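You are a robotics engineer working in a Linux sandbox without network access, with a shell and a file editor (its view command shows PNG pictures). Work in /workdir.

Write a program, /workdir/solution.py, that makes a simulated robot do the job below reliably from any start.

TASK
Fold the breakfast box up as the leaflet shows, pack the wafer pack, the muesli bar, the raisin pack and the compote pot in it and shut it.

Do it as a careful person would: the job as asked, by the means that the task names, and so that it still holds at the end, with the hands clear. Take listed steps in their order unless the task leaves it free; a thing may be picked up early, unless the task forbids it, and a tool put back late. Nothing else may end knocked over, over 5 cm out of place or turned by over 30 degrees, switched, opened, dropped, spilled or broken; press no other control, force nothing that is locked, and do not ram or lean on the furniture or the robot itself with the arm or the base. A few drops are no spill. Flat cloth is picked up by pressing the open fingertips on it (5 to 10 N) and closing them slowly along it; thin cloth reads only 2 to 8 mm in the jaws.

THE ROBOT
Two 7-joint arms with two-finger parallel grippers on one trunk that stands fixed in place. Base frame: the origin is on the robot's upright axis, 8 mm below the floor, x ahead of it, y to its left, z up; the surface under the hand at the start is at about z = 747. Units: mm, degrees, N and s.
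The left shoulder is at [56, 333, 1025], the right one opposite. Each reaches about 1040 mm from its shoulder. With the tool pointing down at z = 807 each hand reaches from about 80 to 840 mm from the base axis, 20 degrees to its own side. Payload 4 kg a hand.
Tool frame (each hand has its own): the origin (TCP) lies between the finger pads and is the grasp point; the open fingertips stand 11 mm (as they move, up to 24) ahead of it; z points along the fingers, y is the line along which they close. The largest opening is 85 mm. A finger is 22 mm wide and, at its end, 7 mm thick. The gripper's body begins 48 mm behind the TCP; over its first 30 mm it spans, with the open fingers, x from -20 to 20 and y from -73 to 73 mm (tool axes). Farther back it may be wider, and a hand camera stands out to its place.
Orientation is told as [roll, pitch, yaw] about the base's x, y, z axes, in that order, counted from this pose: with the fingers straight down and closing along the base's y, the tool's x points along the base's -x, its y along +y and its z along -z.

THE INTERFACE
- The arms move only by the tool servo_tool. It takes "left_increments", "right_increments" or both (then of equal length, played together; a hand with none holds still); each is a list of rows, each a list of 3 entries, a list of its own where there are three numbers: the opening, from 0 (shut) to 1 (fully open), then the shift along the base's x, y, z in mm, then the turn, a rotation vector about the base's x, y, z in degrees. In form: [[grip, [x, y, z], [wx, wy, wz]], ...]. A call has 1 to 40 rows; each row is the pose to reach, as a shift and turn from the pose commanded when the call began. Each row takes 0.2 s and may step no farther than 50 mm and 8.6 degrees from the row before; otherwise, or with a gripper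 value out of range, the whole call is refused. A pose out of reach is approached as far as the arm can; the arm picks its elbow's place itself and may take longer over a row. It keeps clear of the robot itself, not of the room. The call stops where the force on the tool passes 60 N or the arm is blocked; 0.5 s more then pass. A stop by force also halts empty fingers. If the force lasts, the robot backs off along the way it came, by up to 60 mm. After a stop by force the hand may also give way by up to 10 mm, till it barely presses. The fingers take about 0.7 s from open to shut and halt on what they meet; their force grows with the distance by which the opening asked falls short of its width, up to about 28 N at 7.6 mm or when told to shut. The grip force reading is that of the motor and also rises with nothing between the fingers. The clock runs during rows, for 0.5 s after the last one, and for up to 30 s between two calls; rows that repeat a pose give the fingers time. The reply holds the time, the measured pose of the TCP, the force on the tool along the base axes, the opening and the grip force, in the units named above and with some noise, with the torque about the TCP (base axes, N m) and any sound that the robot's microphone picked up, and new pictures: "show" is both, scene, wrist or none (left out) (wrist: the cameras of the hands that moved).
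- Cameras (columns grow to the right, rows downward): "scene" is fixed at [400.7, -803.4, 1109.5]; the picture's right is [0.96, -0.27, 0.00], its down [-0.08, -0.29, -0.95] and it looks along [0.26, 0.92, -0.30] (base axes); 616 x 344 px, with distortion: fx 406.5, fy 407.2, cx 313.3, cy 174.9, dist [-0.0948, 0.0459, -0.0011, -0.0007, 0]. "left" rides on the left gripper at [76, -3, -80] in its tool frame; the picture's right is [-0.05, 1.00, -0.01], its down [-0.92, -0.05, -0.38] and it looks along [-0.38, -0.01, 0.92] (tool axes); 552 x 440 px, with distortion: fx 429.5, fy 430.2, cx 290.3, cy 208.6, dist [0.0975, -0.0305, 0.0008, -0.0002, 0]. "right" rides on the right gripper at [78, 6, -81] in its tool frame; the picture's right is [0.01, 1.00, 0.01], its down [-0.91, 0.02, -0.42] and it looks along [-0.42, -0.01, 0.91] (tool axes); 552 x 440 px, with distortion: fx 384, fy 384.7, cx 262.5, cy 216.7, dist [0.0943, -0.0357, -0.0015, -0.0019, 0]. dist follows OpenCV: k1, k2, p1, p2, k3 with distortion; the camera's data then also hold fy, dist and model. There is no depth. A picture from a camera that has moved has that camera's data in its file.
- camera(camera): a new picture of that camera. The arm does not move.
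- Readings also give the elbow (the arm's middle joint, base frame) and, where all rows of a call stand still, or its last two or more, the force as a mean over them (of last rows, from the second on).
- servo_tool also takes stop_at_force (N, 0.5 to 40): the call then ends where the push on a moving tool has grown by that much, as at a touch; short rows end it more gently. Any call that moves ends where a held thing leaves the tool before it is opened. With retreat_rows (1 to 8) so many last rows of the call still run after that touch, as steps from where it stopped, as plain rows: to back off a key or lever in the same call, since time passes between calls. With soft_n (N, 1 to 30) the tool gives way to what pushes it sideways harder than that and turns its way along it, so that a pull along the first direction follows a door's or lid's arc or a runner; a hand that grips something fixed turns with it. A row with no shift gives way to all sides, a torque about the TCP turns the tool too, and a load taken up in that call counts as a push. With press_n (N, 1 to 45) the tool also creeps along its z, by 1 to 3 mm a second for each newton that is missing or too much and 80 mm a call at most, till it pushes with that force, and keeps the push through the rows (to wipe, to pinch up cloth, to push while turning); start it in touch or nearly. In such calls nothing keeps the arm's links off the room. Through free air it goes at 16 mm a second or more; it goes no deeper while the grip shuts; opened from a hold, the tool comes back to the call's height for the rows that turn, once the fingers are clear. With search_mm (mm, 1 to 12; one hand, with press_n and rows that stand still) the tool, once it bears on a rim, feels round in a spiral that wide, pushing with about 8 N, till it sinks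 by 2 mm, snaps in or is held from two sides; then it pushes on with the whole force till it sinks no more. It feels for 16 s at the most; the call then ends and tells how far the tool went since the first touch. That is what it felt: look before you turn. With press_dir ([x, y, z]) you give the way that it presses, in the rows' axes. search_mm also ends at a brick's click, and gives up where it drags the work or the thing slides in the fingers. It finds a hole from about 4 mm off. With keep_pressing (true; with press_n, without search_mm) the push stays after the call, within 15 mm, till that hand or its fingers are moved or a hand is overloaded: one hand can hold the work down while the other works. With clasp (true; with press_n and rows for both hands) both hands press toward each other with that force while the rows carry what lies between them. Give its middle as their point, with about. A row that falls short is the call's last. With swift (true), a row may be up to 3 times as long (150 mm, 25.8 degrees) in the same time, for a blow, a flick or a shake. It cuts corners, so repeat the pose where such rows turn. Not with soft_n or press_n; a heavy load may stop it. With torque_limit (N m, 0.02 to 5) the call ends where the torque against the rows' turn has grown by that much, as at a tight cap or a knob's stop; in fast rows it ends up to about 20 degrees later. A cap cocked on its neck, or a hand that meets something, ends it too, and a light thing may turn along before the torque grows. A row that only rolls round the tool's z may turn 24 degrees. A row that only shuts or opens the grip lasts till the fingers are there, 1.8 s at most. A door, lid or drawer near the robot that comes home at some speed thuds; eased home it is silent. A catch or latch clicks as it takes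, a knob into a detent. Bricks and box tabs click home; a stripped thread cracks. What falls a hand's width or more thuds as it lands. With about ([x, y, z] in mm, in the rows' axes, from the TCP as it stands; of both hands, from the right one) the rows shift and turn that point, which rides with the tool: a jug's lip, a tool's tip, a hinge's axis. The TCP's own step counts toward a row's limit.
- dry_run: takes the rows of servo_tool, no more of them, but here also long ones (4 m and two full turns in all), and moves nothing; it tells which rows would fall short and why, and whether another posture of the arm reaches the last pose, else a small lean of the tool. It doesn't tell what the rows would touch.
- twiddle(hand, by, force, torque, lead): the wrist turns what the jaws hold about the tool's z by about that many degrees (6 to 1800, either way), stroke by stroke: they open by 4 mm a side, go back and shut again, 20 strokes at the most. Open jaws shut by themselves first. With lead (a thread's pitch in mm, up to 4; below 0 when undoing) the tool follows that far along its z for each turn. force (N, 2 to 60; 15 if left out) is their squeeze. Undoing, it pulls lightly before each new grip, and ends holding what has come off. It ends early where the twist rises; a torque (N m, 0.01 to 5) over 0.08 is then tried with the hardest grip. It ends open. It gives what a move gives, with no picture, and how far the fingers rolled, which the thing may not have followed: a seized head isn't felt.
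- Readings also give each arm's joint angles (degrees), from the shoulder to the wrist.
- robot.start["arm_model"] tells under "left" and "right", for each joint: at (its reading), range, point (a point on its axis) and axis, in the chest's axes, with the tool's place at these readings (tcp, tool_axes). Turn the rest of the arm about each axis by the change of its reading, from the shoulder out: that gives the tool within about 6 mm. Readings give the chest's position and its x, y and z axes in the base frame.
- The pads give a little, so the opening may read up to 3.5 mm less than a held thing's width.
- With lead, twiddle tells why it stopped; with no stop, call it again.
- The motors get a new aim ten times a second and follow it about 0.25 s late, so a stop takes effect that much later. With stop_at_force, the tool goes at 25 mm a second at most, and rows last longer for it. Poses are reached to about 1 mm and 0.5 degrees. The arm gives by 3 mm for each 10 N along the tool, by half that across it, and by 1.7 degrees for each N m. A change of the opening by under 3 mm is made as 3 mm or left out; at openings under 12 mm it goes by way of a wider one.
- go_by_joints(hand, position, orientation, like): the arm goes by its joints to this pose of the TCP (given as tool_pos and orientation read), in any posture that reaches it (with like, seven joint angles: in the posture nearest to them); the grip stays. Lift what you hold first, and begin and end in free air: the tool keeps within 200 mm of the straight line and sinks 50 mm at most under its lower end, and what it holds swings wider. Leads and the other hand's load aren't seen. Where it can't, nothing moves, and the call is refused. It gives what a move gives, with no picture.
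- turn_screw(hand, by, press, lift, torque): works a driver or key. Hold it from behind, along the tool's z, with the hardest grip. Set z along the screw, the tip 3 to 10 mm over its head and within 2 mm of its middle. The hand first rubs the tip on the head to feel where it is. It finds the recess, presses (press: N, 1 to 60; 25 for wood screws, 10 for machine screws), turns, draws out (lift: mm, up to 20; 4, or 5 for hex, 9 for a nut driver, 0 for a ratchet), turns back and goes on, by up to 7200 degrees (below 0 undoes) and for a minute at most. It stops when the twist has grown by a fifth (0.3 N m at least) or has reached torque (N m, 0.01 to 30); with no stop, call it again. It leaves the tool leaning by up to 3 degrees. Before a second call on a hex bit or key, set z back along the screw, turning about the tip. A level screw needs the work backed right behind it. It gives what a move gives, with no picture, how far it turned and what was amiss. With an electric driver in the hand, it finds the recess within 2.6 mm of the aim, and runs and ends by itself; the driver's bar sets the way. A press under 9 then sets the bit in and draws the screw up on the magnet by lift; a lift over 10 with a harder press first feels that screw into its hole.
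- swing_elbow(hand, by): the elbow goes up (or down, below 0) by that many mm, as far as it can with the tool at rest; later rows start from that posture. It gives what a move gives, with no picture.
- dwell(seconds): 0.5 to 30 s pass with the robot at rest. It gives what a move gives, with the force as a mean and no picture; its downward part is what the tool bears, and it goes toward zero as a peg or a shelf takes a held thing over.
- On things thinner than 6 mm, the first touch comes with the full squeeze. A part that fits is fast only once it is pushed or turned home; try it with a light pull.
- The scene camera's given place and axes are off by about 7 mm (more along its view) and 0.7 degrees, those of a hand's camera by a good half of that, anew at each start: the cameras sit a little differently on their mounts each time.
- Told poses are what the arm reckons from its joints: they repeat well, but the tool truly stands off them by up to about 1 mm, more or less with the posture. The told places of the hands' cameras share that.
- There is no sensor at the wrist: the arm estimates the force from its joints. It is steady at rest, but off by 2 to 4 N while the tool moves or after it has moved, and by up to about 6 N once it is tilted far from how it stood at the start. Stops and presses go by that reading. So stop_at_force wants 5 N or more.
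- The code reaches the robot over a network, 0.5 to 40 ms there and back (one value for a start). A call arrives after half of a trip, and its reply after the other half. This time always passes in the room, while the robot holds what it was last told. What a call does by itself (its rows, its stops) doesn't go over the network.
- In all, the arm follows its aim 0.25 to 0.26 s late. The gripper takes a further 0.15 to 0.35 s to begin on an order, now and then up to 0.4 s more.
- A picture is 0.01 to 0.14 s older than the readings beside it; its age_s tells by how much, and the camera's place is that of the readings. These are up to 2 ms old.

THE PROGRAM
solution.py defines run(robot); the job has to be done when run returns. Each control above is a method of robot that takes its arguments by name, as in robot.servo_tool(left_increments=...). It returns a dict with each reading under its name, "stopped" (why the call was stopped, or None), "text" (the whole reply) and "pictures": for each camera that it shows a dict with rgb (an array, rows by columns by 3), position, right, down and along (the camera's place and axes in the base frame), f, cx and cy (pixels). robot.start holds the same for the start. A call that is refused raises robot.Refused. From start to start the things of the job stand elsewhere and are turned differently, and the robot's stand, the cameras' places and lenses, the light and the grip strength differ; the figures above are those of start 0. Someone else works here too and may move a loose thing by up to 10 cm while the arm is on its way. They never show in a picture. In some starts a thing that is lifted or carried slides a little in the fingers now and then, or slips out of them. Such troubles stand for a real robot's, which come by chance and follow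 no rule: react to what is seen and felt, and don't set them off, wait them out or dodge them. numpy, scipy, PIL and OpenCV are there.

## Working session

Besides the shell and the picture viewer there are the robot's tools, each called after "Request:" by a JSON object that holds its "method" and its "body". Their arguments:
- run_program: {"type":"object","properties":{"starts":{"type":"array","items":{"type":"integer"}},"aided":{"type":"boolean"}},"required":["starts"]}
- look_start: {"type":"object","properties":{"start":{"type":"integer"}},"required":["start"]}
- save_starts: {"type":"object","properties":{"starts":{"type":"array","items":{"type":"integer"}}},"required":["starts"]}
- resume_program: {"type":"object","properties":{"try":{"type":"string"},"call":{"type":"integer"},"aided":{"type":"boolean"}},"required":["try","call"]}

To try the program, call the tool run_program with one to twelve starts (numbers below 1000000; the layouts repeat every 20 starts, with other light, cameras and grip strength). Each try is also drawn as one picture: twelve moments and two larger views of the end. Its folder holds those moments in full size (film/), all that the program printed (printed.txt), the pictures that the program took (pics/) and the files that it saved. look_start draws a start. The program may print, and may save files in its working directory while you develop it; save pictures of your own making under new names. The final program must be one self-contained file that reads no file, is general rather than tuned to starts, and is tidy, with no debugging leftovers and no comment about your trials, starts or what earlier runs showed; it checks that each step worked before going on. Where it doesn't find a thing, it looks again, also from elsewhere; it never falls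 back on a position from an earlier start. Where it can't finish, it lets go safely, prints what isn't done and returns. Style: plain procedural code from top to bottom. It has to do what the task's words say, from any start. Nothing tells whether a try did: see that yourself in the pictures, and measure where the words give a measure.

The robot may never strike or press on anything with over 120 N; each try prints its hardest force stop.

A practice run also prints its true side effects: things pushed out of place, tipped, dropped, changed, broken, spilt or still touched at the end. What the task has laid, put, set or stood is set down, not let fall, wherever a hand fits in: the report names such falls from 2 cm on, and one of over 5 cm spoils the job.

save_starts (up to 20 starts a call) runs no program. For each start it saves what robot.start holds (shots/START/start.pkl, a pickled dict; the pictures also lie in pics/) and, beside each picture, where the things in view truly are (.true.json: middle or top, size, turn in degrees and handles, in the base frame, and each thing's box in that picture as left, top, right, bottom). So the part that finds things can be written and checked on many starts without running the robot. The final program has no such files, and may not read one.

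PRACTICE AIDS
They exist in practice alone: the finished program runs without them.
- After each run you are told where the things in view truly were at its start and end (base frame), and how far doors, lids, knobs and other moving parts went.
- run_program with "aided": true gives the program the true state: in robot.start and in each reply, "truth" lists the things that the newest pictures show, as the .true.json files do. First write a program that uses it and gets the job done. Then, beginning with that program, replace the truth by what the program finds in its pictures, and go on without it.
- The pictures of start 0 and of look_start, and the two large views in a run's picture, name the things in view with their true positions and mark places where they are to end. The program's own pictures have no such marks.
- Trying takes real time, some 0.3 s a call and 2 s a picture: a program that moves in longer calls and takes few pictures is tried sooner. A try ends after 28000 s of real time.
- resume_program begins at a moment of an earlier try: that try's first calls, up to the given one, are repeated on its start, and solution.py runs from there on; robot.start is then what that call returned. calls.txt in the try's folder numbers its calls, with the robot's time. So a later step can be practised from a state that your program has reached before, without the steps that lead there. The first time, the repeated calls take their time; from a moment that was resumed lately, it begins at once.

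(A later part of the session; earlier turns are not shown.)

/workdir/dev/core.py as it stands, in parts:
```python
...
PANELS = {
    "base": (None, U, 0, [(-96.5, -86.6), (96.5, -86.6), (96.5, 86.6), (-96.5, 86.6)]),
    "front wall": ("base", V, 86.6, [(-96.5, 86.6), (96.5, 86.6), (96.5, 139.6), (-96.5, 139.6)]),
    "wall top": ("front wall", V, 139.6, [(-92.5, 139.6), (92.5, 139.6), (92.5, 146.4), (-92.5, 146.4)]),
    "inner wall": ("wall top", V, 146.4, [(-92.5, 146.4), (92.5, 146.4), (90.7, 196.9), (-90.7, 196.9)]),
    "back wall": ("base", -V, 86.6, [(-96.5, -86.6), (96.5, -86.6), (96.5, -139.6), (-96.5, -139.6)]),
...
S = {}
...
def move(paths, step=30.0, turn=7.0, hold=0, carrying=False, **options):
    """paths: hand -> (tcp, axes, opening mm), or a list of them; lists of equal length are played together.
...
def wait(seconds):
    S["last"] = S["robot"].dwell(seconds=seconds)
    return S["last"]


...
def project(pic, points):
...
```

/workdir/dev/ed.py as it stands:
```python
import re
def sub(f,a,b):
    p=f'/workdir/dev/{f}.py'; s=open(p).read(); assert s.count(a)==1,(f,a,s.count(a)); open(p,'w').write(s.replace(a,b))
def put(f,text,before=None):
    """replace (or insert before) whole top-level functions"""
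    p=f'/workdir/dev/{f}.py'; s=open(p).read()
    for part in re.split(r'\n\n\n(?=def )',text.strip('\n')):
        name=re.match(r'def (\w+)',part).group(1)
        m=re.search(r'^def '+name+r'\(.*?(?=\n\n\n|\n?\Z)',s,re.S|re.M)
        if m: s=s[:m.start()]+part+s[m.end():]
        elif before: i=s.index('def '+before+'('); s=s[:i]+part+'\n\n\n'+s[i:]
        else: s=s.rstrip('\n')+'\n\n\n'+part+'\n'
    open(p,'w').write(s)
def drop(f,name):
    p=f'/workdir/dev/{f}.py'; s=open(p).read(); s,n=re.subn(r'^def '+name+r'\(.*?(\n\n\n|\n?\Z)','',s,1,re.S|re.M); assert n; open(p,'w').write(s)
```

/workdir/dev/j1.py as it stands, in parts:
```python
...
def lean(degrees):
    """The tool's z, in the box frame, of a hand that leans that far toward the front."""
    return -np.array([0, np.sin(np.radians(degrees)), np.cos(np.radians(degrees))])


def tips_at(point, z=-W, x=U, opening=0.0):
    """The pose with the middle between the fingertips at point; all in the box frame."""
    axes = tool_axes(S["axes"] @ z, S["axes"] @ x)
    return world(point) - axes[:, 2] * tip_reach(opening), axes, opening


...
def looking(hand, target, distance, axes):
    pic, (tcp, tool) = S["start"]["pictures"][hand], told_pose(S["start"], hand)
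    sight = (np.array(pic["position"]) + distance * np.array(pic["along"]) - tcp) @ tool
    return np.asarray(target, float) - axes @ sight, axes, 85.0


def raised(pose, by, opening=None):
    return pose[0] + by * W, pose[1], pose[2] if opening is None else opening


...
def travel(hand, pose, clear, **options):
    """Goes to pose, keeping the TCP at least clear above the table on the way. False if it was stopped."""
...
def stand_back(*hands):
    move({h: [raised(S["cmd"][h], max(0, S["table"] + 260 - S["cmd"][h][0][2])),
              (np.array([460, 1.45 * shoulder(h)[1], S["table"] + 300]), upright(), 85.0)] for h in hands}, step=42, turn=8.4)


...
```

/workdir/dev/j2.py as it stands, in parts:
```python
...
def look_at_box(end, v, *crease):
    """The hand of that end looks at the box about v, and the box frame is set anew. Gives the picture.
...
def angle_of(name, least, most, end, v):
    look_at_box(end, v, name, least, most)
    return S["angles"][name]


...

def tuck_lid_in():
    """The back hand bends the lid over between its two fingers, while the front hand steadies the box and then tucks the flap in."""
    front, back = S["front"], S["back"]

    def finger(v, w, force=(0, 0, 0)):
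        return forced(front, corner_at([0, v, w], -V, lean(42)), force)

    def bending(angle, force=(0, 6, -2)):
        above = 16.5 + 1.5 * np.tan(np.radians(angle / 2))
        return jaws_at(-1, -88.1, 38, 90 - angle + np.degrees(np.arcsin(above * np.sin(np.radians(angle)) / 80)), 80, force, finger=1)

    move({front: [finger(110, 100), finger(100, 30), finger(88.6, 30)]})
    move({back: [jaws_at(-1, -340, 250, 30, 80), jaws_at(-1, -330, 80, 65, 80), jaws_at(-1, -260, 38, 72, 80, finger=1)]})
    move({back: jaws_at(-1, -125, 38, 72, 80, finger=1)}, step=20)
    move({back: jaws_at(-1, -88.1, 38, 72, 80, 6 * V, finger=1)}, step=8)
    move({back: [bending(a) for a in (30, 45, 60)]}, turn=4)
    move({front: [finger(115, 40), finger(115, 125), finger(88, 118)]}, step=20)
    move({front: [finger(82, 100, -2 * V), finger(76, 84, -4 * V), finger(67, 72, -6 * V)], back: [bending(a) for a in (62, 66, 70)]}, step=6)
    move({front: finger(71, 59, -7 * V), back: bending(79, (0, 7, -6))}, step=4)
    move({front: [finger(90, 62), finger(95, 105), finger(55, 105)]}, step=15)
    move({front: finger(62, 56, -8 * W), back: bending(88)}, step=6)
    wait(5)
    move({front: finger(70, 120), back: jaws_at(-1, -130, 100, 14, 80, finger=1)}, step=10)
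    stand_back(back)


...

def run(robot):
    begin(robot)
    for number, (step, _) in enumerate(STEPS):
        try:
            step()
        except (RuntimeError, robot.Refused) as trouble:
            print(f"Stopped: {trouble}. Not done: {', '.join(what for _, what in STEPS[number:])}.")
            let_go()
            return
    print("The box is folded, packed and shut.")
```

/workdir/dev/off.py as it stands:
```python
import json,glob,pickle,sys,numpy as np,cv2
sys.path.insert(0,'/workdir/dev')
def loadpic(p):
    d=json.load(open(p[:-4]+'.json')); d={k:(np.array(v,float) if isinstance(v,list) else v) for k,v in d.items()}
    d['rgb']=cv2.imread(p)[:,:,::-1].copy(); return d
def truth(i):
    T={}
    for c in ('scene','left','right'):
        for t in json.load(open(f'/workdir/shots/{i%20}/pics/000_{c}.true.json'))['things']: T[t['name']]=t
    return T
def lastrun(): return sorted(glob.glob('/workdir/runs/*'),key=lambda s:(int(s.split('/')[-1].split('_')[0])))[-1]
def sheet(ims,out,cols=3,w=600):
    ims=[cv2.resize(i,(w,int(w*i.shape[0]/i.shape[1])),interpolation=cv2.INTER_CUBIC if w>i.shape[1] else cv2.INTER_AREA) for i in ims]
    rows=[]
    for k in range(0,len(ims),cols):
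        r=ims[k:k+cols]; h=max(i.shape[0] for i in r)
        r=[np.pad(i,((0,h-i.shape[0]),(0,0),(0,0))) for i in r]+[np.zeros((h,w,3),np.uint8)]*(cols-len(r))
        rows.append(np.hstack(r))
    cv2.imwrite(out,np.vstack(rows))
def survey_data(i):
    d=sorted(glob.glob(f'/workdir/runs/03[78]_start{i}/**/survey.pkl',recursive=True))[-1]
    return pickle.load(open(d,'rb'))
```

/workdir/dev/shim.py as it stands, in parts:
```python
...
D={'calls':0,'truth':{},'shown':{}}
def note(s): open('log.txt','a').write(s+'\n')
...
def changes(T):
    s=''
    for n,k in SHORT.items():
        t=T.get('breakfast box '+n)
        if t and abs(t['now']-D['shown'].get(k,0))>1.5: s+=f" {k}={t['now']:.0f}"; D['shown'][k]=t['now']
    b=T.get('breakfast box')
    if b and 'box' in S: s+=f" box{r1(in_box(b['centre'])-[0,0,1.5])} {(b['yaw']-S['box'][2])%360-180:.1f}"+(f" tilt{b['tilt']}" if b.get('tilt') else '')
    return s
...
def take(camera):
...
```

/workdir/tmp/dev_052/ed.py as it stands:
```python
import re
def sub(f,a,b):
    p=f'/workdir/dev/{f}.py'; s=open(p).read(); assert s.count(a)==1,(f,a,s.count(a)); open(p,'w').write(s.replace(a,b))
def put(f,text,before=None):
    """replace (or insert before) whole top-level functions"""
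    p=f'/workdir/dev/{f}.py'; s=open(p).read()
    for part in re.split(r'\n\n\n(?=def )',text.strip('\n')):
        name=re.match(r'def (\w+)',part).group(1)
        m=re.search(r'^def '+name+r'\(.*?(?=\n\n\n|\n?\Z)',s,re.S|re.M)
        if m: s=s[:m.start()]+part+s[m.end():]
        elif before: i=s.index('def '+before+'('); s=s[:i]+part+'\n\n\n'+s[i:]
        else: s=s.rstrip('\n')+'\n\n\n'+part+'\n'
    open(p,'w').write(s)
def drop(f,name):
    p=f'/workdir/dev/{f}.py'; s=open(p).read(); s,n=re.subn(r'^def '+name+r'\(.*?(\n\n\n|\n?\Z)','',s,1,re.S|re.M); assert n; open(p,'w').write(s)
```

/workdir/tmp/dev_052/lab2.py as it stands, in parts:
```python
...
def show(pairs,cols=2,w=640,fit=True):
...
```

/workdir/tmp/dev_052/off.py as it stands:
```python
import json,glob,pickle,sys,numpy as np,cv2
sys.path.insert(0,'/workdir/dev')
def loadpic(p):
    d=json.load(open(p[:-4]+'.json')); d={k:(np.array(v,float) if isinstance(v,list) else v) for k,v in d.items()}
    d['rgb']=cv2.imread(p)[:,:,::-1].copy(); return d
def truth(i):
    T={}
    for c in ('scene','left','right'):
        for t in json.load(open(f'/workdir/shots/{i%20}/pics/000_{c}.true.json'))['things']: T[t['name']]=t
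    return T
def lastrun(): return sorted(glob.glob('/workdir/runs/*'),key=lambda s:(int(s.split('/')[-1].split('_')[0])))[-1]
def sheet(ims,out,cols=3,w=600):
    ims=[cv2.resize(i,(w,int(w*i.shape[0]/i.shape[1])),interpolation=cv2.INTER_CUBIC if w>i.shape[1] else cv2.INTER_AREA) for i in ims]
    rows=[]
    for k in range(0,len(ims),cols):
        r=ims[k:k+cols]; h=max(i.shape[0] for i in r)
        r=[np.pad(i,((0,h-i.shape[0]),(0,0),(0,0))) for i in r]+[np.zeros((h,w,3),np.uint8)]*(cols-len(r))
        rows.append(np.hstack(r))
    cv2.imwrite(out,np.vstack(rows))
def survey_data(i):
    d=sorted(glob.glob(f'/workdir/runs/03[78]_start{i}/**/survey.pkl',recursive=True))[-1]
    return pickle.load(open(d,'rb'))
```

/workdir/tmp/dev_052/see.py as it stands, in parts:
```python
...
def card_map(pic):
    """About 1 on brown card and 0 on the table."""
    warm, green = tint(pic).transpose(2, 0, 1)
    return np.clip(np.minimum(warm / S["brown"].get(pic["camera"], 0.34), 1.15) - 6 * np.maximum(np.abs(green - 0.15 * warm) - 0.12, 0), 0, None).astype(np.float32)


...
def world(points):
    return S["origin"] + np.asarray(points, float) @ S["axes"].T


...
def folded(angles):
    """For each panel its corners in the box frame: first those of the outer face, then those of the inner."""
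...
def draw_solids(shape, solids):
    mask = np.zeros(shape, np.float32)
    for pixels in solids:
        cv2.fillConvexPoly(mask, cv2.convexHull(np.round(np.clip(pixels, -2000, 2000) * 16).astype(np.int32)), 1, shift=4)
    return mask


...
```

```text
truly, at the end (base frame, mm): breakfast box middle [529.0, 130.0, 744.0], turned 180.0 degrees; breakfast box wall top middle [529.0, 214.0, 797.0], turned to 84.9 degrees (shut 90.0, open 0.0); breakfast box lid middle [529.0, 124.0, 795.0], turned to 92.8 degrees (shut 90.0, open 0.0); breakfast box lid flap middle [529.0, 206.0, 772.0], turned to 87.1 degrees (shut 90.0, open 0.0); breakfast box inner wall middle [529.0, 210.0, 771.0], turned to 94.3 degrees (shut 90.0, open 0.0); breakfast box front wall middle [529.0, 217.0, 771.0], turned to 89.5 degrees (shut 90.0, open 0.0); breakfast box left lid wing middle [618.0, 126.0, 775.0], turned to 97.4 degrees (shut 90.0, open 0.0); breakfast box left side middle [626.0, 130.0, 771.0], turned to 89.4 degrees (shut 90.0, open 0.0); breakfast box left back ear middle [596.0, 46.0, 771.0], turned to 89.5 degrees (shut 90.0, open 0.0); breakfast box right lid wing middle [439.0, 127.0, 775.0], turned to 95.0 degrees (shut 90.0, open 0.0); breakfast box back wall middle [529.0, 43.0, 771.0], turned to 88.3 degrees (shut 90.0, open 0.0); breakfast box right side middle [432.0, 130.0, 771.0], turned to 89.4 degrees (shut 90.0, open 0.0); short divider middle [663.0, -664.0, 765.0], turned 4.0 degrees; long divider middle [665.0, -702.0, 765.0], turned 4.0 degrees; divider holder middle [668.0, -741.0, 750.0], turned -86.0 degrees
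truly, parts that move: breakfast box lid flap turns from 90 (shut) to 0 (open) degrees: 0 at the start, 0 to 115.6 on the way, 87.1 at the end; breakfast box lid turns from 90 (shut) to 0 (open) degrees: 0 at the start, 0 to 92.8 on the way, 92.8 at the end; breakfast box right lid wing turns from 90 (shut) to 0 (open) degrees: 0 at the start, 0 to 164.6 on the way, 95 at the end; breakfast box left lid wing turns from 90 (shut) to 0 (open) degrees: 0 at the start, 0 to 169.3 on the way, 97.4 at the end; breakfast box back wall turns from 90 (shut) to 0 (open) degrees: -0 at the start, -0.1 to 90.5 on the way, 88.3 at the end; breakfast box right front ear turns from 90 (shut) to 0 (open) degrees: -0 at the start, -34.2 to 147.3 on the way, 89.6 at the end; breakfast box right back ear turns from 90 (shut) to 0 (open) degrees: 0 at the start, -34.1 to 146.6 on the way, 89.5 at the end; breakfast box left back ear turns from 90 (shut) to 0 (open) degrees: 0 at the start, -30.3 to 146.6 on the way, 89.5 at the end

start 6: the program ran to its end; ended at 1272 s after 719 calls; force stops 0; side effects: none; picture: runs/053_start6/film.png
truly, at the start (base frame, mm): breakfast box middle [523.0, -23.0, 733.0], turned -166.0 degrees; wafer pack middle [486.0, 345.0, 743.0], turned 139.0 degrees; breakfast box inside top [523.0, -25.0, 735.0], turned -166.0 degrees; muesli bar middle [717.0, 319.0, 740.0], turned -93.0 degrees; raisin pack middle [751.0, -417.0, 742.0], turned -19.0 degrees; compote pot middle [536.0, -438.0, 744.0], turned -125.0 degrees; breakfast box inner wall middle [482.0, 145.0, 733.0], turned to -0.0 degrees (shut 90.0, open 0.0); breakfast box wall top middle [489.0, 116.0, 733.0], turned to -0.0 degrees (shut 90.0, open 0.0);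 breakfast box front wall middle [496.0, 87.0, 733.0], turned to -0.0 degrees (shut 90.0, open 0.0); breakfast box left front ear middle [616.0, 115.0, 733.0], turned to -0.0 degrees (shut 90.0, open 0.0); breakfast box right lid wing middle [466.0, -268.0, 733.0], turned to 0.0 degrees (shut 90.0, open 0.0); breakfast box lid middle [575.0, -238.0, 733.0], turned to 0.0 degrees (shut 90.0, open 0.0); breakfast box right back ear middle [430.0, -162.0, 733.0], turned to 0.0 degrees (shut 90.0, open 0.0); breakfast box back wall middle [550.0, -133.0, 733.0], turned to -0.0 degrees (shut 90.0, open 0.0); breakfast box right front ear middle [377.0, 57.0, 733.0], turned to -0.0 degrees (shut 90.0, open 0.0); breakfast box lid flap middle [599.0, -339.0, 733.0], turned to 0.0 degrees (shut 90.0, open 0.0)
truly, at the end (base frame, mm): breakfast box middle [460.0, 125.0, 733.0], turned -179.0 degrees; breakfast box wall top middle [458.0, 209.0, 787.0], turned to 84.8 degrees (shut 90.0, open 0.0); breakfast box lid flap middle [458.0, 200.0, 762.0], turned to 86.7 degrees (shut 90.0, open 0.0); breakfast box front wall middle [458.0, 212.0, 760.0], turned to 89.5 degrees (shut 90.0, open 0.0); breakfast box inner wall middle [458.0, 205.0, 761.0], turned to 94.4 degrees (shut 90.0, open 0.0); breakfast box lid middle [460.0, 118.0, 785.0], turned to 93.1 degrees (shut 90.0, open 0.0); breakfast box left lid wing middle [549.0, 124.0, 764.0], turned to 97.0 degrees (shut 90.0, open 0.0); breakfast box left side middle [557.0, 128.0, 760.0], turned to 89.4 degrees (shut 90.0, open 0.0); short divider middle [481.0, -655.0, 755.0], turned -4.0 degrees; long divider middle [478.0, -694.0, 755.0], turned -4.0 degrees; breakfast box left back ear middle [529.0, 44.0, 760.0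], turned to 89.5 degrees (shut 90.0, open 0.0); breakfast box right lid wing middle [370.0, 119.0, 764.0], turned to 94.6 degrees (shut 90.0, open 0.0); short divider middle [475.0, -733.0, 755.0], turned -4.0 degrees; breakfast box back wall middle [462.0, 38.0, 760.0], turned to 87.7 degrees (shut 90.0, open 0.0); breakfast box right side middle [363.0, 123.0, 760.0], turned to 89.4 degrees (shut 90.0, open 0.0); divider holder middle [475.0, -733.0, 739.0], turned -94.0 degrees
truly, parts that move: breakfast box inner wall turns from 90 (shut) to 0 (open) degrees: -0 at the start, -0.5 to 105.4 on the way, 94.4 at the end; breakfast box wall top turns from 90 (shut) to 0 (open) degrees: -0 at the start, -0.2 to 106.6 on the way, 84.8 at the end; breakfast box front wall turns from 90 (shut) to 0 (open) degrees: -0 at the start, -0 to 90.9 on the way, 89.5 at the end; breakfast box left front ear turns from 90 (shut) to 0 (open) degrees: -0 at the start, -27.9 to 146.8 on the way, 89.6 at the end; breakfast box right lid wing turns from 90 (shut) to 0 (open) degrees: 0 at the start, 0 to 163.8 on the way, 94.6 at the end; breakfast box lid turns from 90 (shut) to 0 (open) degrees: 0 at the start, 0 to 93.1 on the way, 93.1 at the end; breakfast box right back ear turns from 90 (shut) to 0 (open) degrees: 0 at the start, -42.9 to 142.9 on the way, 89.5 at the end; breakfast box back wall turns from 90 (shut) to 0 (open) degrees: -0 at the start, -0 to 90.5 on the way, 87.7 at the end

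start 7: the program ran to its end; ended at 1291 s after 734 calls; force stops 0; side effects: none; picture: runs/053_start7/film.png
truly, at the start (base frame, mm): breakfast box middle [570.0, 115.0, 740.0], turned 145.0 degrees; wafer pack middle [710.0, 443.0, 749.0], turned 47.0 degrees; breakfast box inside top [569.0, 114.0, 741.0], turned 145.0 degrees; muesli bar middle [528.0, 461.0, 747.0], turned 162.0 degrees; raisin pack middle [525.0, -370.0, 748.0], turned -114.0 degrees; compote pot middle [546.0, -288.0, 751.0], turned 125.0 degrees; breakfast box right side middle [469.0, 186.0, 740.0], turned to 0.0 degrees (shut 90.0, open 0.0); breakfast box lid flap middle [383.0, -150.0, 740.0], turned to 0.0 degrees (shut 90.0, open 0.0); breakfast box lid middle [442.0, -66.0, 740.0], turned to -0.0 degrees (shut 90.0, open 0.0); breakfast box left lid wing middle [533.0, -133.0, 740.0], turned to 0.0 degrees (shut 90.0, open 0.0); breakfast box right back ear middle [404.0, 94.0, 740.0], turned to 0.0 degrees (shut 90.0, open 0.0); breakfast box right front ear middle [534.0, 278.0, 740.0], turned to -0.0 degrees (shut 90.0, open 0.0); breakfast box right lid wing middle [348.0, -4.0, 740.0], turned to 0.0 degrees (shut 90.0, open 0.0); breakfast box back wall middle [505.0, 23.0, 740.0], turned to -0.0 degrees (shut 90.0, open 0.0); breakfast box left back ear middle [606.0, -47.0, 740.0], turned to 0.0 degrees (shut 90.0, open 0.0); breakfast box front wall middle [635.0, 208.0, 740.0], turned to -0.0 degrees (shut 90.0, open 0.0)
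truly, at the end (base frame, mm): breakfast box middle [503.0, 137.0, 740.0], turned 178.0 degrees; breakfast box wall top middle [506.0, 220.0, 793.0], turned to 84.5 degrees (shut 90.0, open 0.0); breakfast box lid middle [503.0, 130.0, 792.0], turned to 92.3 degrees (shut 90.0, open 0.0); breakfast box lid flap middle [506.0, 212.0, 769.0], turned to 87.6 degrees (shut 90.0, open 0.0); breakfast box inner wall middle [506.0, 216.0, 767.0], turned to 94.7 degrees (shut 90.0, open 0.0); breakfast box front wall middle [507.0, 223.0, 766.0], turned to 89.5 degrees (shut 90.0, open 0.0); breakfast box left lid wing middle [592.0, 130.0, 771.0], turned to 96.5 degrees (shut 90.0, open 0.0); breakfast box left side middle [600.0, 132.0, 766.0], turned to 89.3 degrees (shut 90.0, open 0.0); breakfast box right lid wing middle [413.0, 137.0, 771.0], turned to 95.2 degrees (shut 90.0, open 0.0); breakfast box right side middle [406.0, 141.0, 766.0], turned to 89.3 degrees (shut 90.0, open 0.0); breakfast box left back ear middle [567.0, 50.0, 767.0], turned to 89.5 degrees (shut 90.0, open 0.0); breakfast box back wall middle [499.0, 49.0, 766.0], turned to 88.4 degrees (shut 90.0, open 0.0); short divider middle [576.0, -649.0, 761.0], turned -3.0 degrees; long divider middle [574.0, -687.0, 761.0], turned -3.0 degrees; short divider middle [573.0, -725.0, 761.0], turned -3.0 degrees; divider holder middle [573.0, -725.0, 746.0], turned -93.0 degrees
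truly, parts that move: breakfast box right side turns from 90 (shut) to 0 (open) degrees: 0 at the start, 0 to 149.5 on the way, 89.3 at the end; breakfast box lid flap turns from 90 (shut) to 0 (open) degrees: 0 at the start, 0 to 119 on the way, 87.6 at the end; breakfast box lid turns from 90 (shut) to 0 (open) degrees: -0 at the start, -0 to 92.3 on the way, 92.3 at the end; breakfast box left lid wing turns from 90 (shut) to 0 (open) degrees: 0 at the start, 0 to 167.8 on the way, 96.5 at the end; breakfast box right back ear turns from 90 (shut) to 0 (open) degrees: 0 at the start, -38.8 to 148.6 on the way, 89.5 at the end; breakfast box right front ear turns from 90 (shut) to 0 (open) degrees: -0 at the start, -38.8 to 145.7 on the way, 89.6 at the end; breakfast box right lid wing turns from 90 (shut) to 0 (open) degrees: 0 at the start, 0 to 165.1 on the way, 95.2 at the end; breakfast box back wall turns from 90 (shut) to 0 (open) degrees: -0 at the start, -0 to 90.5 on the way, 88.4 at the end

start 8: the program ran to its end; ended at 1293 s after 733 calls; force stops 0; side effects: none; picture: runs/053_start8/film.png
truly, at the start (base frame, mm): breakfast box middle [460.0, 101.0, 739.0], turned 166.0 degrees; wafer pack middle [468.0, 392.0, 749.0], turned 146.0 degrees; breakfast box inside top [460.0, 99.0, 740.0], turned 166.0 degrees; muesli bar middle [542.0, -393.0, 747.0], turned 86.0 degrees; raisin pack middle [617.0, 295.0, 748.0], turned -25.0 degrees; compote pot middle [368.0, -450.0, 749.0], turned 131.0 degrees; breakfast box front wall middle [487.0, 211.0, 739.0], turned to -0.0 degrees (shut 90.0, open 0.0); breakfast box wall top middle [494.0, 240.0, 739.0], turned to -0.0 degrees (shut 90.0, open 0.0); breakfast box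 left front ear middle [606.0, 181.0, 739.0], turned to -0.0 degrees (shut 90.0, open 0.0); breakfast box inner wall middle [501.0, 268.0, 739.0], turned to -0.0 degrees (shut 90.0, open 0.0); breakfast box left side middle [580.0, 72.0, 739.0], turned to 0.0 degrees (shut 90.0, open 0.0); breakfast box right front ear middle [367.0, 239.0, 739.0], turned to -0.0 degrees (shut 90.0, open 0.0); breakfast box right side middle [341.0, 130.0, 739.0], turned to 0.0 degrees (shut 90.0, open 0.0); breakfast box back wall middle [434.0, -9.0, 739.0], turned to -0.0 degrees (shut 90.0, open 0.0); breakfast box left back ear middle [553.0, -38.0, 739.0], turned to 0.0 degrees (shut 90.0, open 0.0); breakfast box lid flap middle [383.0, -215.0, 739.0], turned to 0.0 degrees (shut 90.0, open 0.0)
truly, at the end (base frame, mm): breakfast box middle [456.0, 124.0, 739.0], turned 179.0 degrees; breakfast box wall top middle [457.0, 207.0, 792.0], turned to 88.5 degrees (shut 90.0, open 0.0); breakfast box lid middle [456.0, 117.0, 791.0], turned to 92.2 degrees (shut 90.0, open 0.0); breakfast box lid flap middle [457.0, 199.0, 768.0], turned to 87.7 degrees (shut 90.0, open 0.0); breakfast box front wall middle [457.0, 211.0, 765.0], turned to 89.5 degrees (shut 90.0, open 0.0); breakfast box inner wall middle [457.0, 203.0, 766.0], turned to 90.7 degrees (shut 90.0, open 0.0); breakfast box left lid wing middle [545.0, 119.0, 771.0], turned to 97.5 degrees (shut 90.0, open 0.0); breakfast box left side middle [553.0, 122.0, 765.0], turned to 89.3 degrees (shut 90.0, open 0.0); breakfast box right lid wing middle [366.0, 122.0, 770.0], turned to 96.2 degrees (shut 90.0, open 0.0); short divider middle [457.0, -635.0, 761.0], turned -2.0 degrees; breakfast box right side middle [359.0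, 125.0, 765.0], turned to 89.3 degrees (shut 90.0, open 0.0); breakfast box back wall middle [455.0, 36.0, 765.0], turned to 88.3 degrees (shut 90.0, open 0.0); long divider middle [440.0, -674.0, 761.0], turned -2.0 degrees; breakfast box left back ear middle [522.0, 39.0, 766.0], turned to 89.5 degrees (shut 90.0, open 0.0); short divider middle [453.0, -713.0, 761.0], turned -2.0 degrees; divider holder middle [453.0, -713.0, 745.0], turned -92.0 degrees
truly, parts that move: breakfast box front wall turns from 90 (shut) to 0 (open) degrees: -0 at the start, -0 to 91 on the way, 89.5 at the end; breakfast box wall top turns from 90 (shut) to 0 (open) degrees: -0 at the start, -0.2 to 104.8 on the way, 88.5 at the end; breakfast box left front ear turns from 90 (shut) to 0 (open) degrees: -0 at the start, -31.1 to 147.3 on the way, 89.6 at the end; breakfast box inner wall turns from 90 (shut) to 0 (open) degrees: -0 at the start, -0 to 105.1 on the way, 90.7 at the end; breakfast box left side turns from 90 (shut) to 0 (open) degrees: 0 at the start, 0 to 147.7 on the way, 89.3 at the end; breakfast box right front ear turns from 90 (shut) to 0 (open) degrees: -0 at the start, -45 to 146.2 on the way, 89.6 at the end; breakfast box right side turns from 90 (shut) to 0 (open) degrees: 0 at the start, 0 to 151.1 on the way, 89.3 at the end; breakfast box back wall turns from 90 (shut) to 0 (open) degrees: -0 at the start, -0 to 90.5 on the way, 88.3 at the end

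start 9: the program ran to its end; ended at 1410 s after 814 calls; force stops 0; side effects: none; picture: runs/053_start9/film.png
truly, at the start (base frame, mm): breakfast box middle [581.0, -32.0, 734.0], turned 171.0 degrees; wafer pack middle [525.0, -425.0, 744.0], turned 8.0 degrees; breakfast box inside top [580.0, -33.0, 735.0], turned 171.0 degrees; muesli bar middle [376.0, 203.0, 741.0], turned 89.0 degrees; raisin pack middle [657.0, 442.0, 743.0], turned 28.0 degrees; compote pot middle [362.0, -101.0, 743.0], turned 54.0 degrees; breakfast box right back ear middle [442.0, -124.0, 734.0], turned to 0.0 degrees (shut 90.0, open 0.0); breakfast box right lid wing middle [436.0, -237.0, 734.0], turned to 0.0 degrees (shut 90.0, open 0.0); breakfast box back wall middle [564.0, -144.0, 734.0], turned to -0.0 degrees (shut 90.0, open 0.0); breakfast box right side middle [459.0, -13.0, 734.0], turned to 0.0 degrees (shut 90.0, open 0.0); breakfast box right front ear middle [476.0, 98.0, 734.0], turned to -0.0 degrees (shut 90.0, open 0.0); breakfast box inner wall middle [607.0, 139.0, 734.0], turned to -0.0 degrees (shut 90.0, open 0.0); breakfast box lid middle [547.0, -250.0, 734.0], turned to 0.0 degrees (shut 90.0, open 0.0); breakfast box wall top middle [602.0, 110.0, 734.0], turned to -0.0 degrees (shut 90.0, open 0.0); breakfast box front wall middle [598.0, 80.0, 734.0], turned to -0.0 degrees (shut 90.0, open 0.0); breakfast box lid flap middle [532.0, -353.0, 734.0], turned to 0.0 degrees (shut 90.0, open 0.0)
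truly, at the end (base frame, mm): breakfast box middle [460.0, 125.0, 734.0], turned -178.0 degrees; breakfast box wall top middle [457.0, 208.0, 787.0], turned to 85.8 degrees (shut 90.0, open 0.0); breakfast box lid flap middle [457.0, 200.0, 763.0], turned to 87.7 degrees (shut 90.0, open 0.0); breakfast box front wall middle [457.0, 211.0, 761.0], turned to 89.5 degrees (shut 90.0, open 0.0); breakfast box inner wall middle [457.0, 204.0, 761.0], turned to 93.4 degrees (shut 90.0, open 0.0); breakfast box lid middle [460.0, 118.0, 786.0], turned to 92.2 degrees (shut 90.0, open 0.0); breakfast box left lid wing middle [549.0, 124.0, 766.0], turned to 97.8 degrees (shut 90.0, open 0.0); breakfast box left side middle [557.0, 128.0, 761.0], turned to 89.3 degrees (shut 90.0, open 0.0); breakfast box right lid wing middle [370.0, 118.0, 765.0], turned to 95.5 degrees (shut 90.0, open 0.0); breakfast box left back ear middle [530.0, 43.0, 761.0], turned to 89.5 degrees (shut 90.0, open 0.0); breakfast box right side middle [363.0, 121.0, 761.0], turned to 89.3 degrees (shut 90.0, open 0.0); breakfast box back wall middle [463.0, 37.0, 761.0], turned to 88.4 degrees (shut 90.0, open 0.0); short divider middle [603.0, -609.0, 757.0], turned -24.0 degrees; long divider middle [587.0, -646.0, 757.0], turned -24.0 degrees; short divider middle [570.0, -683.0, 757.0], turned -24.0 degrees; divider holder middle [570.0, -683.0, 741.0], turned -114.0 degrees
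truly, parts that move: breakfast box right back ear turns from 90 (shut) to 0 (open) degrees: 0 at the start, -37.2 to 147.5 on the way, 89.5 at the end; breakfast box right lid wing turns from 90 (shut) to 0 (open) degrees: 0 at the start, 0 to 165.4 on the way, 95.5 at the end; breakfast box back wall turns from 90 (shut) to 0 (open) degrees: -0 at the start, -0 to 90.5 on the way, 88.4 at the end; breakfast box right side turns from 90 (shut) to 0 (open) degrees: 0 at the start, 0 to 149.1 on the way, 89.3 at the end; breakfast box right front ear turns from 90 (shut) to 0 (open) degrees: -0 at the start, -37.3 to 145.6 on the way, 89.6 at the end; breakfast box inner wall turns from 90 (shut) to 0 (open) degrees: -0 at the start, -0 to 105.9 on the way, 93.4 at the end; breakfast box lid turns from 90 (shut) to 0 (open) degrees: 0 at the start, 0 to 92.2 on the way, 92.2 at the end; breakfast box wall top turns from 90 (shut) to 0 (open) degrees: -0 at the start, -0.2 to 103.9 on the way, 85.8 at the end
```

```bash
cd /workdir && cp -r dev tmp/dev_053 && cat > R <<'E'
#!/usr/bin/env python3
# R [run] : short report of each try
import sys,glob,re,os,pickle,numpy as np
r=sys.argv[1] if len(sys.argv)>1 else sorted(os.listdir('/workdir/runs'))[-1].split('_')[0]
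for d in sorted(glob.glob(f'/workdir/runs/{r}*'),key=lambda s:[int(x) for x in re.findall(r'\d+',s)]):
    L=open(d+'/log.txt').read().split('\n'); s=os.path.basename(d)+' '+([l for l in L if l.startswith('==')] or [''])[-1][3:]
    last={}
    for l in L:
        m=re.match(r'f see_packed\S* c\d+ (\w+) +q=([\d.]+) .*uv\[(.*?), (.*?)\]',l)
        if m: last[m[1]]=f"{m[1][0]}({float(m[3]):.0f},{float(m[4]):.0f})"
    s+=' '+' '.join(last.values())+' picks%d finds%d'%(sum(l.startswith('m pick_up:21') or l.startswith('m pick_up:22') for l in L),sum(l.startswith('m stand_back:1<find_food') for l in L))
    s+=' minq%.2f'%min(float(x) for l in L if l.startswith('b look') for x in re.findall(r'q=([\d.]+)',l))
    s+=' A '+','.join(re.findall(r' (-?[\d.]+)(?: true.*)?$',l)[0] for l in L if l.startswith('a '))
    s+=' shutq'+str(max([x for l in L if l.startswith('f shut') for x in re.findall(r'q=(-?[\d.]+)',l)],default=''))
    print(s)
    for l in L:
        if l.startswith('XX') or l.startswith('!!') and not re.search('feel_table|click, click',l):
            print('   ',re.sub(r'; the commanded.*|approached as far as the arm can: row \d+ |\(1 is at the shoulder\)|on the tool changed by as much as was asked','',l)[:150])
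E
chmod +x R; ./R
```

```text
053_start0 pack_food c625 t=1056 w(-57,0) m(62,-2) r(6,-51) c(5,15) picks6 finds0 minq0.00 A 86,86,82,86,86,85,23,49,99,94,39,94.0,88.0,88.0,88,94.0,88.0,88.0,88,94.0,88.0,88.0,88,94.0,88.0,88.0,8.0,0.0,93.0,93.0,95.0,90.0,87.0,87.0,87 shutq0.54
    XX shut_lid RuntimeError("the lid wouldn't stay shut")
053_start1 pack_food c734 t=1171 w(-52,-0) m(62,1) r(8,-48) c(8,20) picks8 finds0 minq0.65 A 84,88,84,83,87,80,24,50,98,96,42,94.0,92.0,92.0,92,94.0,92.0,92.0,92,94.0,92.0,92.0,92,94.0,92.0,92.0,92 shutq0.53
    !! set_down:7<park:12 stopped in row 7 (left hand): the force 
    !! set_down:7<pack:11 stopped in row 7 (right hand): the force 
    !! set_down:7<pack:11 stopped in row 7 (right hand): the force 
    XX shut_lid RuntimeError("the lid wouldn't stay shut")
053_start2 pack_food c679 t=1094 w(-53,-1) m(61,-0) r(8,-50) c(9,17) picks7 finds0 minq0.00 A 86,87,83,87,86,83,22,50,97,97,38,89.0,86.0,86.0,73.0,76.0,76,89.0,86.0,86.0,73.0,95.0,95,89.0,86.0,86.0,76.0,75.0,95.0,95.0,95,89.0,86.0,86.0,77.0,45.0,95.0,95.0,95 shutq0.48
    XX shut_lid RuntimeError("the lid wouldn't stay shut")
053_start3 pack_food c571 t=966 w(-55,1) m(62,1) r(6,-50) c(7,17) picks6 finds0 minq0.00 A 86,81,81,83,82,82,24,49,97,98,39,88.0,90.0,90.0,90,89.0,89.0,90.0,5.0,2.0,80.0,80.0,80,37.0,89.0,89.0,89,37.0,89.0,89.0,4.0,0.0,80.0,79.0,79 shutq0.54
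    XX shut_lid RuntimeError("the lid wouldn't stay shut")
053_start4 pack_food c744 t=1194 w(-53,-0) m(61,-0) r(7,-49) c(7,20) picks8 finds0 minq0.00 A 84,83,85,82,85,84,24,50,99,94,40,95.0,90.0,90.0,80.0,80.0,53.0,53.0,89.0,88.0,82.0,82.0,79.0,79.0,91.0,95.0,88.0,88.0,88,94.0,90.0,90.0,90.0,87.0,80.0,79.0,46.0,46.0,88.0,88.0,82.0,86.0,94.0,93.0,54.0,77.0,88.0,88.0,82.0,83.0 shutq0.51
    !! set_down:7<pack:11 stopped in row 7 (left hand): the held thing left the tool
    XX shut_lid RuntimeError('the box was lost from sight')
053_start5 pack_food c634 t=1057 w(-56,-0) m(62,2) r(5,-50) c(6,16) picks7 finds0 minq0.46 A 85,85,81,81,87,82,23,50,98,94,41,91.0,89.0,89.0,89,95.0,89.0,89.0,89,91.0,89.0,89.0,89,91.0,89.0,89.0,89 shutq0.52
    XX shut_lid RuntimeError("the lid wouldn't stay shut")
053_start6 pack_food c626 t=1035 w(-55,-1) m(65,-1) r(9,-50) c(9,16) picks5 finds0 minq0.00 A 84,82,88,81,86,82,24,51,97,96,40,95.0,90.0,90.0,30.0,34.0,81.0,81.0,81.0,81.0,89.0,89.0,55.0,55.0,80.0,80.0,82.0,80.0,89.0,89.0,89,95.0,90.0,90.0,28.0,34.0,81.0,81.0,81.0,81.0,90.0,93.0,53.0,53.0,80.0,80.0,80.0,80.0,89.0,89.0,89,95.0,90.0,90.0,90,95.0,90.0,90.0,28.0,34.0,81.0,81.0,81.0,81.0,90.0,90.0,90 shutq0.48
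    XX shut_lid RuntimeError("the lid wouldn't stay shut")
053_start7 pack_food c659 t=1085 w(-52,0) m(61,1) r(9,-48) c(9,19) picks7 finds0 minq0.00 A 86,85,82,82,85,81,23,51,95,95,39,89.0,89.0,89.0,89,90.0,89.0,89.0,47.0,47.0,79.0,79.0,79,95.0,89.0,89.0,89,90.0,89.0,89.0,89 shutq0.51
    XX shut_lid RuntimeError("the lid wouldn't stay shut")
053_start8 pack_food c660 t=1085 w(-56,-3) m(62,0) r(5,-48) c(5,20) picks7 finds0 minq0.46 A 86,86,85,83,85,82,24,48,99,98,40,38.0,90.0,90.0,90,38.0,90.0,90.0,90,38.0,89.0,90.0,90,38.0,90.0,90.0,90 shutq
    XX shut_lid RuntimeError("the lid wouldn't stay shut")
053_start9 pack_food c741 t=1202 w(-54,0) m(61,-2) r(7,-51) c(7,17) picks7 finds0 minq0.61 A 85,85,84,85,85,81,23,50,97,97,40,92.0,90.0,91.0,91,94.0,91.0,91.0,91,91.0,91.0,91.0,91,91.0,91.0,91.0,91 shutq0.51
    XX shut_lid RuntimeError("the lid wouldn't stay shut")
```

View /workdir/runs/053_start9/film.png

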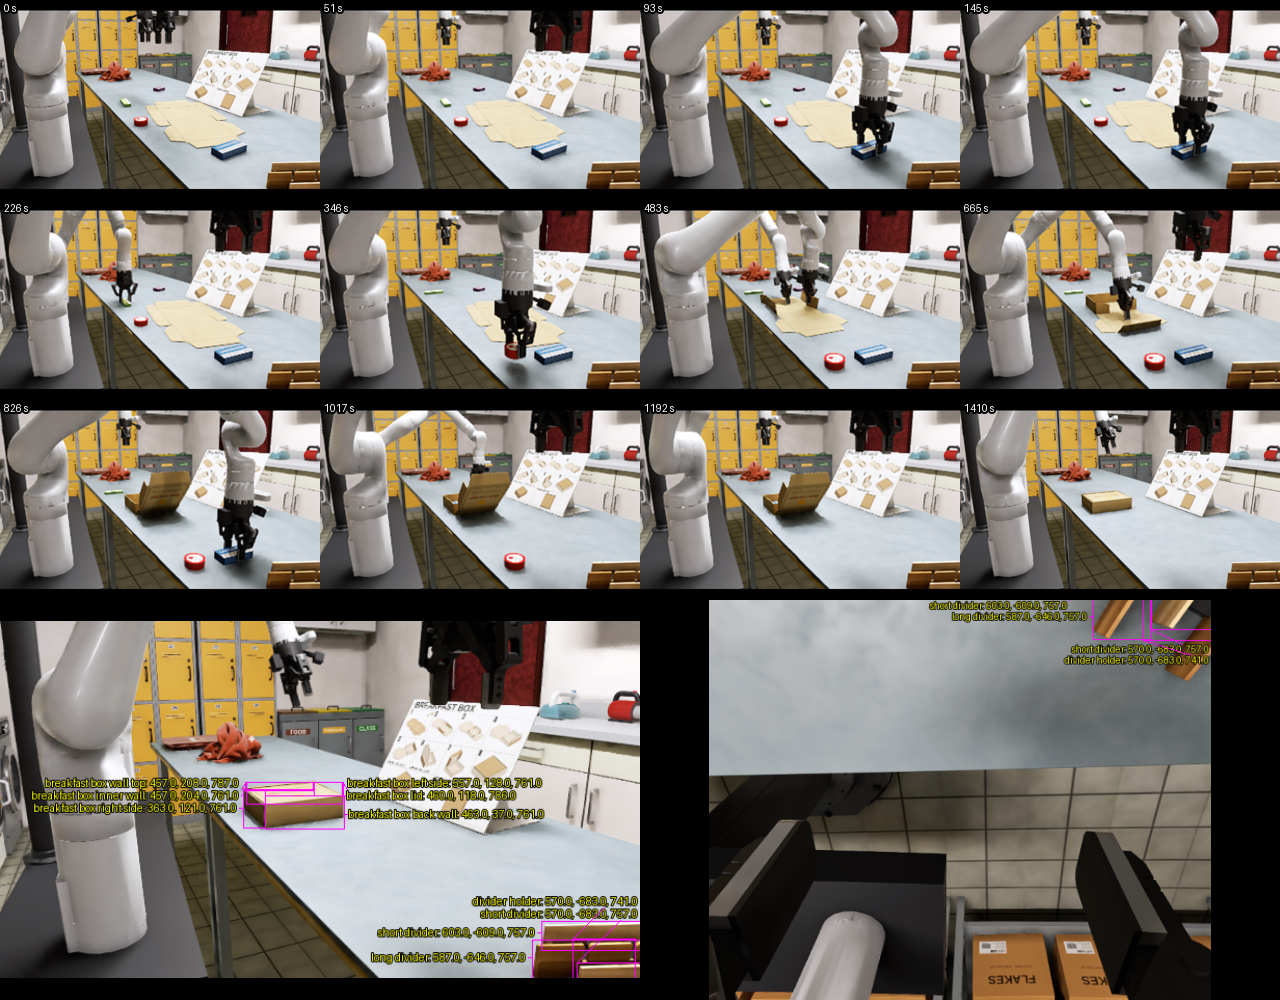

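```bash
cd /workdir && cat > tmp/e.py <<'E'
import sys; sys.path.insert(0,'/workdir/dev')
from ed import *
put('j2','''
def stands_out(pic):
    """The share of a strip round the box's outline that shows card."""
    mask = draw_solids(pic["light"].shape, [project(pic, world(c)) for c in folded(S["angles"]).values()])
    strip = (cv2.dilate(mask, np.ones((19, 19))) - cv2.dilate(mask, np.ones((9, 9)))) * pic["open"]
    return (strip * (card_map(pic) > 0.6)).sum() / max(strip.sum(), 1)


def is_shut():
    """Whether no card shows past the outline of a shut box, seen from the front and slantwise from the back."""
    hand = S["back"]
    S["angles"].update({"back wall": 88, "lid": 92, "flap": 88})
    pics = [look_at_box(1, 0)]
    stand_back(S["front"])
    travel(hand, looking(hand, world([0, 0, 50]), 480, tips_at([0, 0, 0], lean(-55) + 0.15 * U)[1]), 260)
    pics.append(take(hand))
    stand_back(hand)
    return max(map(stands_out, pics)) < 0.08


def shut_lid():
    for _ in range(4):
        tuck_lid_in()
        wait(10)
        S["locked"] = list(PANELS)
        if is_shut():
            return
        S["locked"].remove("back wall")
        S["angles"].update({"back wall": 45, "lid": 45, "flap": 55})
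        angle_of("lid", 0, 96, 1, 0)
    raise RuntimeError("the lid wouldn't stay shut")
''','shut_lid')
sub('shim',"""def run(robot):""","""_stands_out=stands_out
def stands_out(pic):
    v=_stands_out(pic); note(f"s {pic['camera']} out {v:.3f}"); return v
def run(robot):""")
E
python3 tmp/e.py; cat > dev/x1.py <<'E'
import inspect
def _variant(a,b):
    src=TUCK; assert a in src; ns=dict(globals()); exec(src.replace(a,b),ns); return ns['tuck_lid_in']
def shut_test():
    global tuck_lid_in
    good=tuck_lid_in
    L=TUCK.split('\n'); i=[k for k,l in enumerate(L) if 'finger(115, 40)' in l][0]
    def cut(k): return _variant('\n'.join(L[i+k:i+5]),'    move({front: raised(S["cmd"][front], 0) if %d==0 else [finger(110, 70), finger(115, 125)]}); move({front: finger(115,140)})'%k)
    seq=[cut(0),cut(3),good,good]
    def t():
        seq.pop(0)(); S['robot'].camera(camera='scene'); note('T'+changes(D['truth']))
    tuck_lid_in=t
    shut_lid(); wait(30); wait(30); S['robot'].camera(camera='scene'); note('T'+changes(D['truth']))
STEPS=[pack_food,shut_test]
E
python3 - <<'E'
import re
s=open('/workdir/dev/j2.py').read(); m=re.search(r'^def tuck_lid_in\(.*?(?=\n\n\n)',s,re.S|re.M)
open('/workdir/dev/x1.py','a').write('TUCK='+repr(m.group(0))+'\n')
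E
./M -r 053_start3 pack_food -e x1
```

```text
try 053_start3 call 571
```

Request:
{"method": "resume_program", "body": {"try": "053_start3", "call": 571, "aided": true}}

```text
start 3: the program ran to its end; ended at 1197 s after 71 calls; force stops 0; side effects: none; picture: runs/054_start3/film.png
truly, at the start (base frame, mm): breakfast box middle [610.0, 12.0, 738.0], turned 175.0 degrees; wafer pack middle [527.0, 334.0, 747.0], turned 56.0 degrees; breakfast box inside top [610.0, 10.0, 739.0], turned 175.0 degrees; muesli bar middle [707.0, 378.0, 746.0], turned -127.0 degrees; raisin pack middle [609.0, -487.0, 746.0], turned 120.0 degrees; compote pot middle [736.0, -391.0, 749.0], turned 65.0 degrees; breakfast box right front ear middle [498.0, 135.0, 738.0], turned to -0.0 degrees (shut 90.0, open 0.0); breakfast box inner wall middle [626.0, 183.0, 738.0], turned to -0.0 degrees (shut 90.0, open 0.0); breakfast box wall top middle [623.0, 154.0, 738.0], turned to -0.0 degrees (shut 90.0, open 0.0); breakfast box front wall middle [621.0, 124.0, 738.0], turned to -0.0 degrees (shut 90.0, open 0.0); breakfast box right lid wing middle [477.0, -201.0, 738.0], turned to 0.0 degrees (shut 90.0, open 0.0); breakfast box lid middle [589.0, -209.0, 738.0], turned to 0.0 degrees (shut 90.0, open 0.0); breakfast box right back ear middle [477.0, -89.0, 738.0], turned to 0.0 degrees (shut 90.0, open 0.0); breakfast box right side middle [487.0, 23.0, 738.0], turned to 0.0 degrees (shut 90.0, open 0.0); breakfast box back wall middle [599.0, -101.0, 738.0], turned to -0.0 degrees (shut 90.0, open 0.0); breakfast box lid flap middle [579.0, -312.0, 738.0], turned to 0.0 degrees (shut 90.0, open 0.0)
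truly, at the end (base frame, mm): breakfast box middle [526.0, 118.0, 738.0], turned -179.0 degrees; short divider middle [578.0, -655.0, 760.0], turned -3.0 degrees; long divider middle [575.0, -694.0, 760.0], turned -3.0 degrees; breakfast box wall top middle [525.0, 202.0, 791.0], turned to 83.3 degrees (shut 90.0, open 0.0); short divider middle [573.0, -733.0, 760.0], turned -3.0 degrees; breakfast box front wall middle [525.0, 205.0, 765.0], turned to 89.5 degrees (shut 90.0, open 0.0); divider holder middle [573.0, -733.0, 744.0], turned -93.0 degrees; breakfast box inner wall middle [525.0, 198.0, 766.0], turned to 95.9 degrees (shut 90.0, open 0.0); breakfast box lid flap middle [525.0, 194.0, 767.0], turned to 89.6 degrees (shut 90.0, open 0.0); long divider middle [571.0, -773.0, 760.0], turned -3.0 degrees
truly, parts that move: breakfast box right front ear turns from 90 (shut) to 0 (open) degrees: -0 at the start, -32.5 to 146.4 on the way, 89.6 at the end; breakfast box inner wall turns from 90 (shut) to 0 (open) degrees: -0 at the start, -0 to 108.5 on the way, 95.9 at the end; breakfast box wall top turns from 90 (shut) to 0 (open) degrees: -0 at the start, -0.1 to 102.5 on the way, 83.3 at the end; breakfast box front wall turns from 90 (shut) to 0 (open) degrees: -0 at the start, -0 to 90 on the way, 89.5 at the end; breakfast box right lid wing turns from 90 (shut) to 0 (open) degrees: 0 at the start, 0 to 164.6 on the way, 95.1 at the end; breakfast box lid turns from 90 (shut) to 0 (open) degrees: 0 at the start, 0 to 90.6 on the way, 90.6 at the end; breakfast box right back ear turns from 90 (shut) to 0 (open) degrees: 0 at the start, -32.5 to 149.1 on the way, 89.7 at the end; breakfast box right side turns from 90 (shut) to 0 (open) degrees: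 0 at the start, 0 to 148 on the way, 89.3 at the end
```

```bash
cd /workdir && WD=150 ./G '^(T|s|b|a|XX|!!|==)' 054 | sed 's/look_at_box//'
```

```text
# 054_start3
T Rs=89 Ls=89 Rfe=90 Lfe=90 Rbe=86 Lbe=86 Fw=90 Top=83 In=96 Bw=45 Lw=98 box[0.1, 4.0, 0.3] 0.3
b :16<is_shut:4 c585 q=0.54 [526.0, 101.0, 360.8] Lid=31 Rw=95 Fl=45 box[0.9, -1.0, 0.3] 0.2
s left out 0.223
s right out 0.377
a :16<shut_lid:9 lid 82.0
a :16<shut_lid:9 lid 89.0
b :16<shut_lid:9 c591 q=0.50 [525.8, 101.3, 360.6] box[1.2, -1.4, 0.3] 0.4
a shut_lid:9<shut_test:9 c591 lid 89 true 30.8
T Bw=90 Lid=81 Fl=96 box[0.3, 10.6, 0.3] 0.4
b :16<is_shut:4 c609 q=0.67 [525.9, 113.7, 360.7] Lbe=90 box[0.1, -1.7, 0.3] 0.3
s left out 0.041
s right out 0.191
a :16<shut_lid:9 lid 89.0
a :16<shut_lid:9 lid 89.0
b :16<shut_lid:9 c615 q=0.43 [525.1, 112.3, 360.6] box[0.9, -0.3, 0.3] 0.4
a :21<shut_lid:9 lid 0.0
a :21<shut_lid:9 lid 1.0
b :21<shut_lid:9 c615 q=0.00 [513.2, 136.2, 312.9] box[26.4, -7.1, 0.3] 48.1
a :16<shut_lid:9 lid 79.0
a :16<shut_lid:9 lid 79.0
b :16<shut_lid:9 c617 q=0.45 [525.2, 113.0, 360.7] box[0.8, -1.0, 0.3] 0.3
a shut_lid:9<shut_test:9 c617 lid 79 true 81.3
T Lid=91 Fl=90 box[0.9, 5.0, 0.3] 0.3
b :16<is_shut:4 c634 q=0.66 [524.5, 120.1, 361.0] box[1.5, -2.2, 0.3] 0.0
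s left out 0.008
s right out 0.011
T box[1.5, -2.2, 0.3] 0.0
== shut_test c642 t=1197
```

```bash
cd /workdir && for d in runs/053_start*; do grep -m1 -E '^b look_at_box:16<shut_lid' $d/log.txt | cut -c1-190 | sed 's/look_at_box:16<shut_lid//'; done; cat > tmp/v.py <<'E'
import sys; sys.path.insert(0,'/workdir/dev')
from lab2 import *
import re
pairs=[]
for n in (0,5):
    r=f'053_start{n}'; pairs.append((r,int(re.search(r'^b look_at_box:16<shut_lid\S* c(\d+)',open(f'runs/{r}/log.txt').read(),re.M)[1])))
show(pairs)
E
python3 tmp/v.py | cut -c1-40
```

```text
b :6 c642 q=0.71 [483.3, 110.1, 360.1] Lid=93 Fl=87 box[1.7, 0.9, -0.1] -0.1
b :6 c751 q=0.94 [465.1, 109.8, 1.3] Lid=93 Fl=87 box[0.9, 0.2, -0.2] -0.3
b :6 c696 q=0.67 [497.7, -107.0, 179.5] Lid=93 Fl=87 box[0.3, -1.0, -0.6] 0.5
b :6 c588 q=0.75 [525.1, 102.7, 360.9] Lid=92 Fl=89 box[0.9, -0.7, 0.3] 0.1
b :6 c761 q=0.76 [517.0, 103.4, 2.7] Lbe=90 Lid=92 Fl=88 box[1.0, 0.5, -0.1] -0.7
b :6 c651 q=0.80 [531.1, 110.8, 359.9] Lbe=90 Lid=93 Fl=87 box[0.9, 0.2, 0.4] 0.1
b :6 c643 q=0.82 [461.7, 105.9, 1.1] Lbe=90 Lid=93 Fl=87 box[0.4, 1.1, -0.1] -0.1
b :6 c676 q=0.78 [504.1, 117.2, 358.6] Lid=91 Fl=89 box[-1.1, -0.2, 0.1] -0.6
b :6 c677 q=0.95 [457.5, 108.4, 359.3] Lid=92 Fl=88 box[-0.5, 0.6, 0.3] -0.3
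b :6 c758 q=0.96 [461.8, 108.1, 361.9] Lbe=90 Lid=91 Fl=89 box[0.2, -1.1, 0.2] 0.1
053_start0 642 0.72 {'far front ear': 90
053_start5 651 0.81 {'far front ear': 90
```

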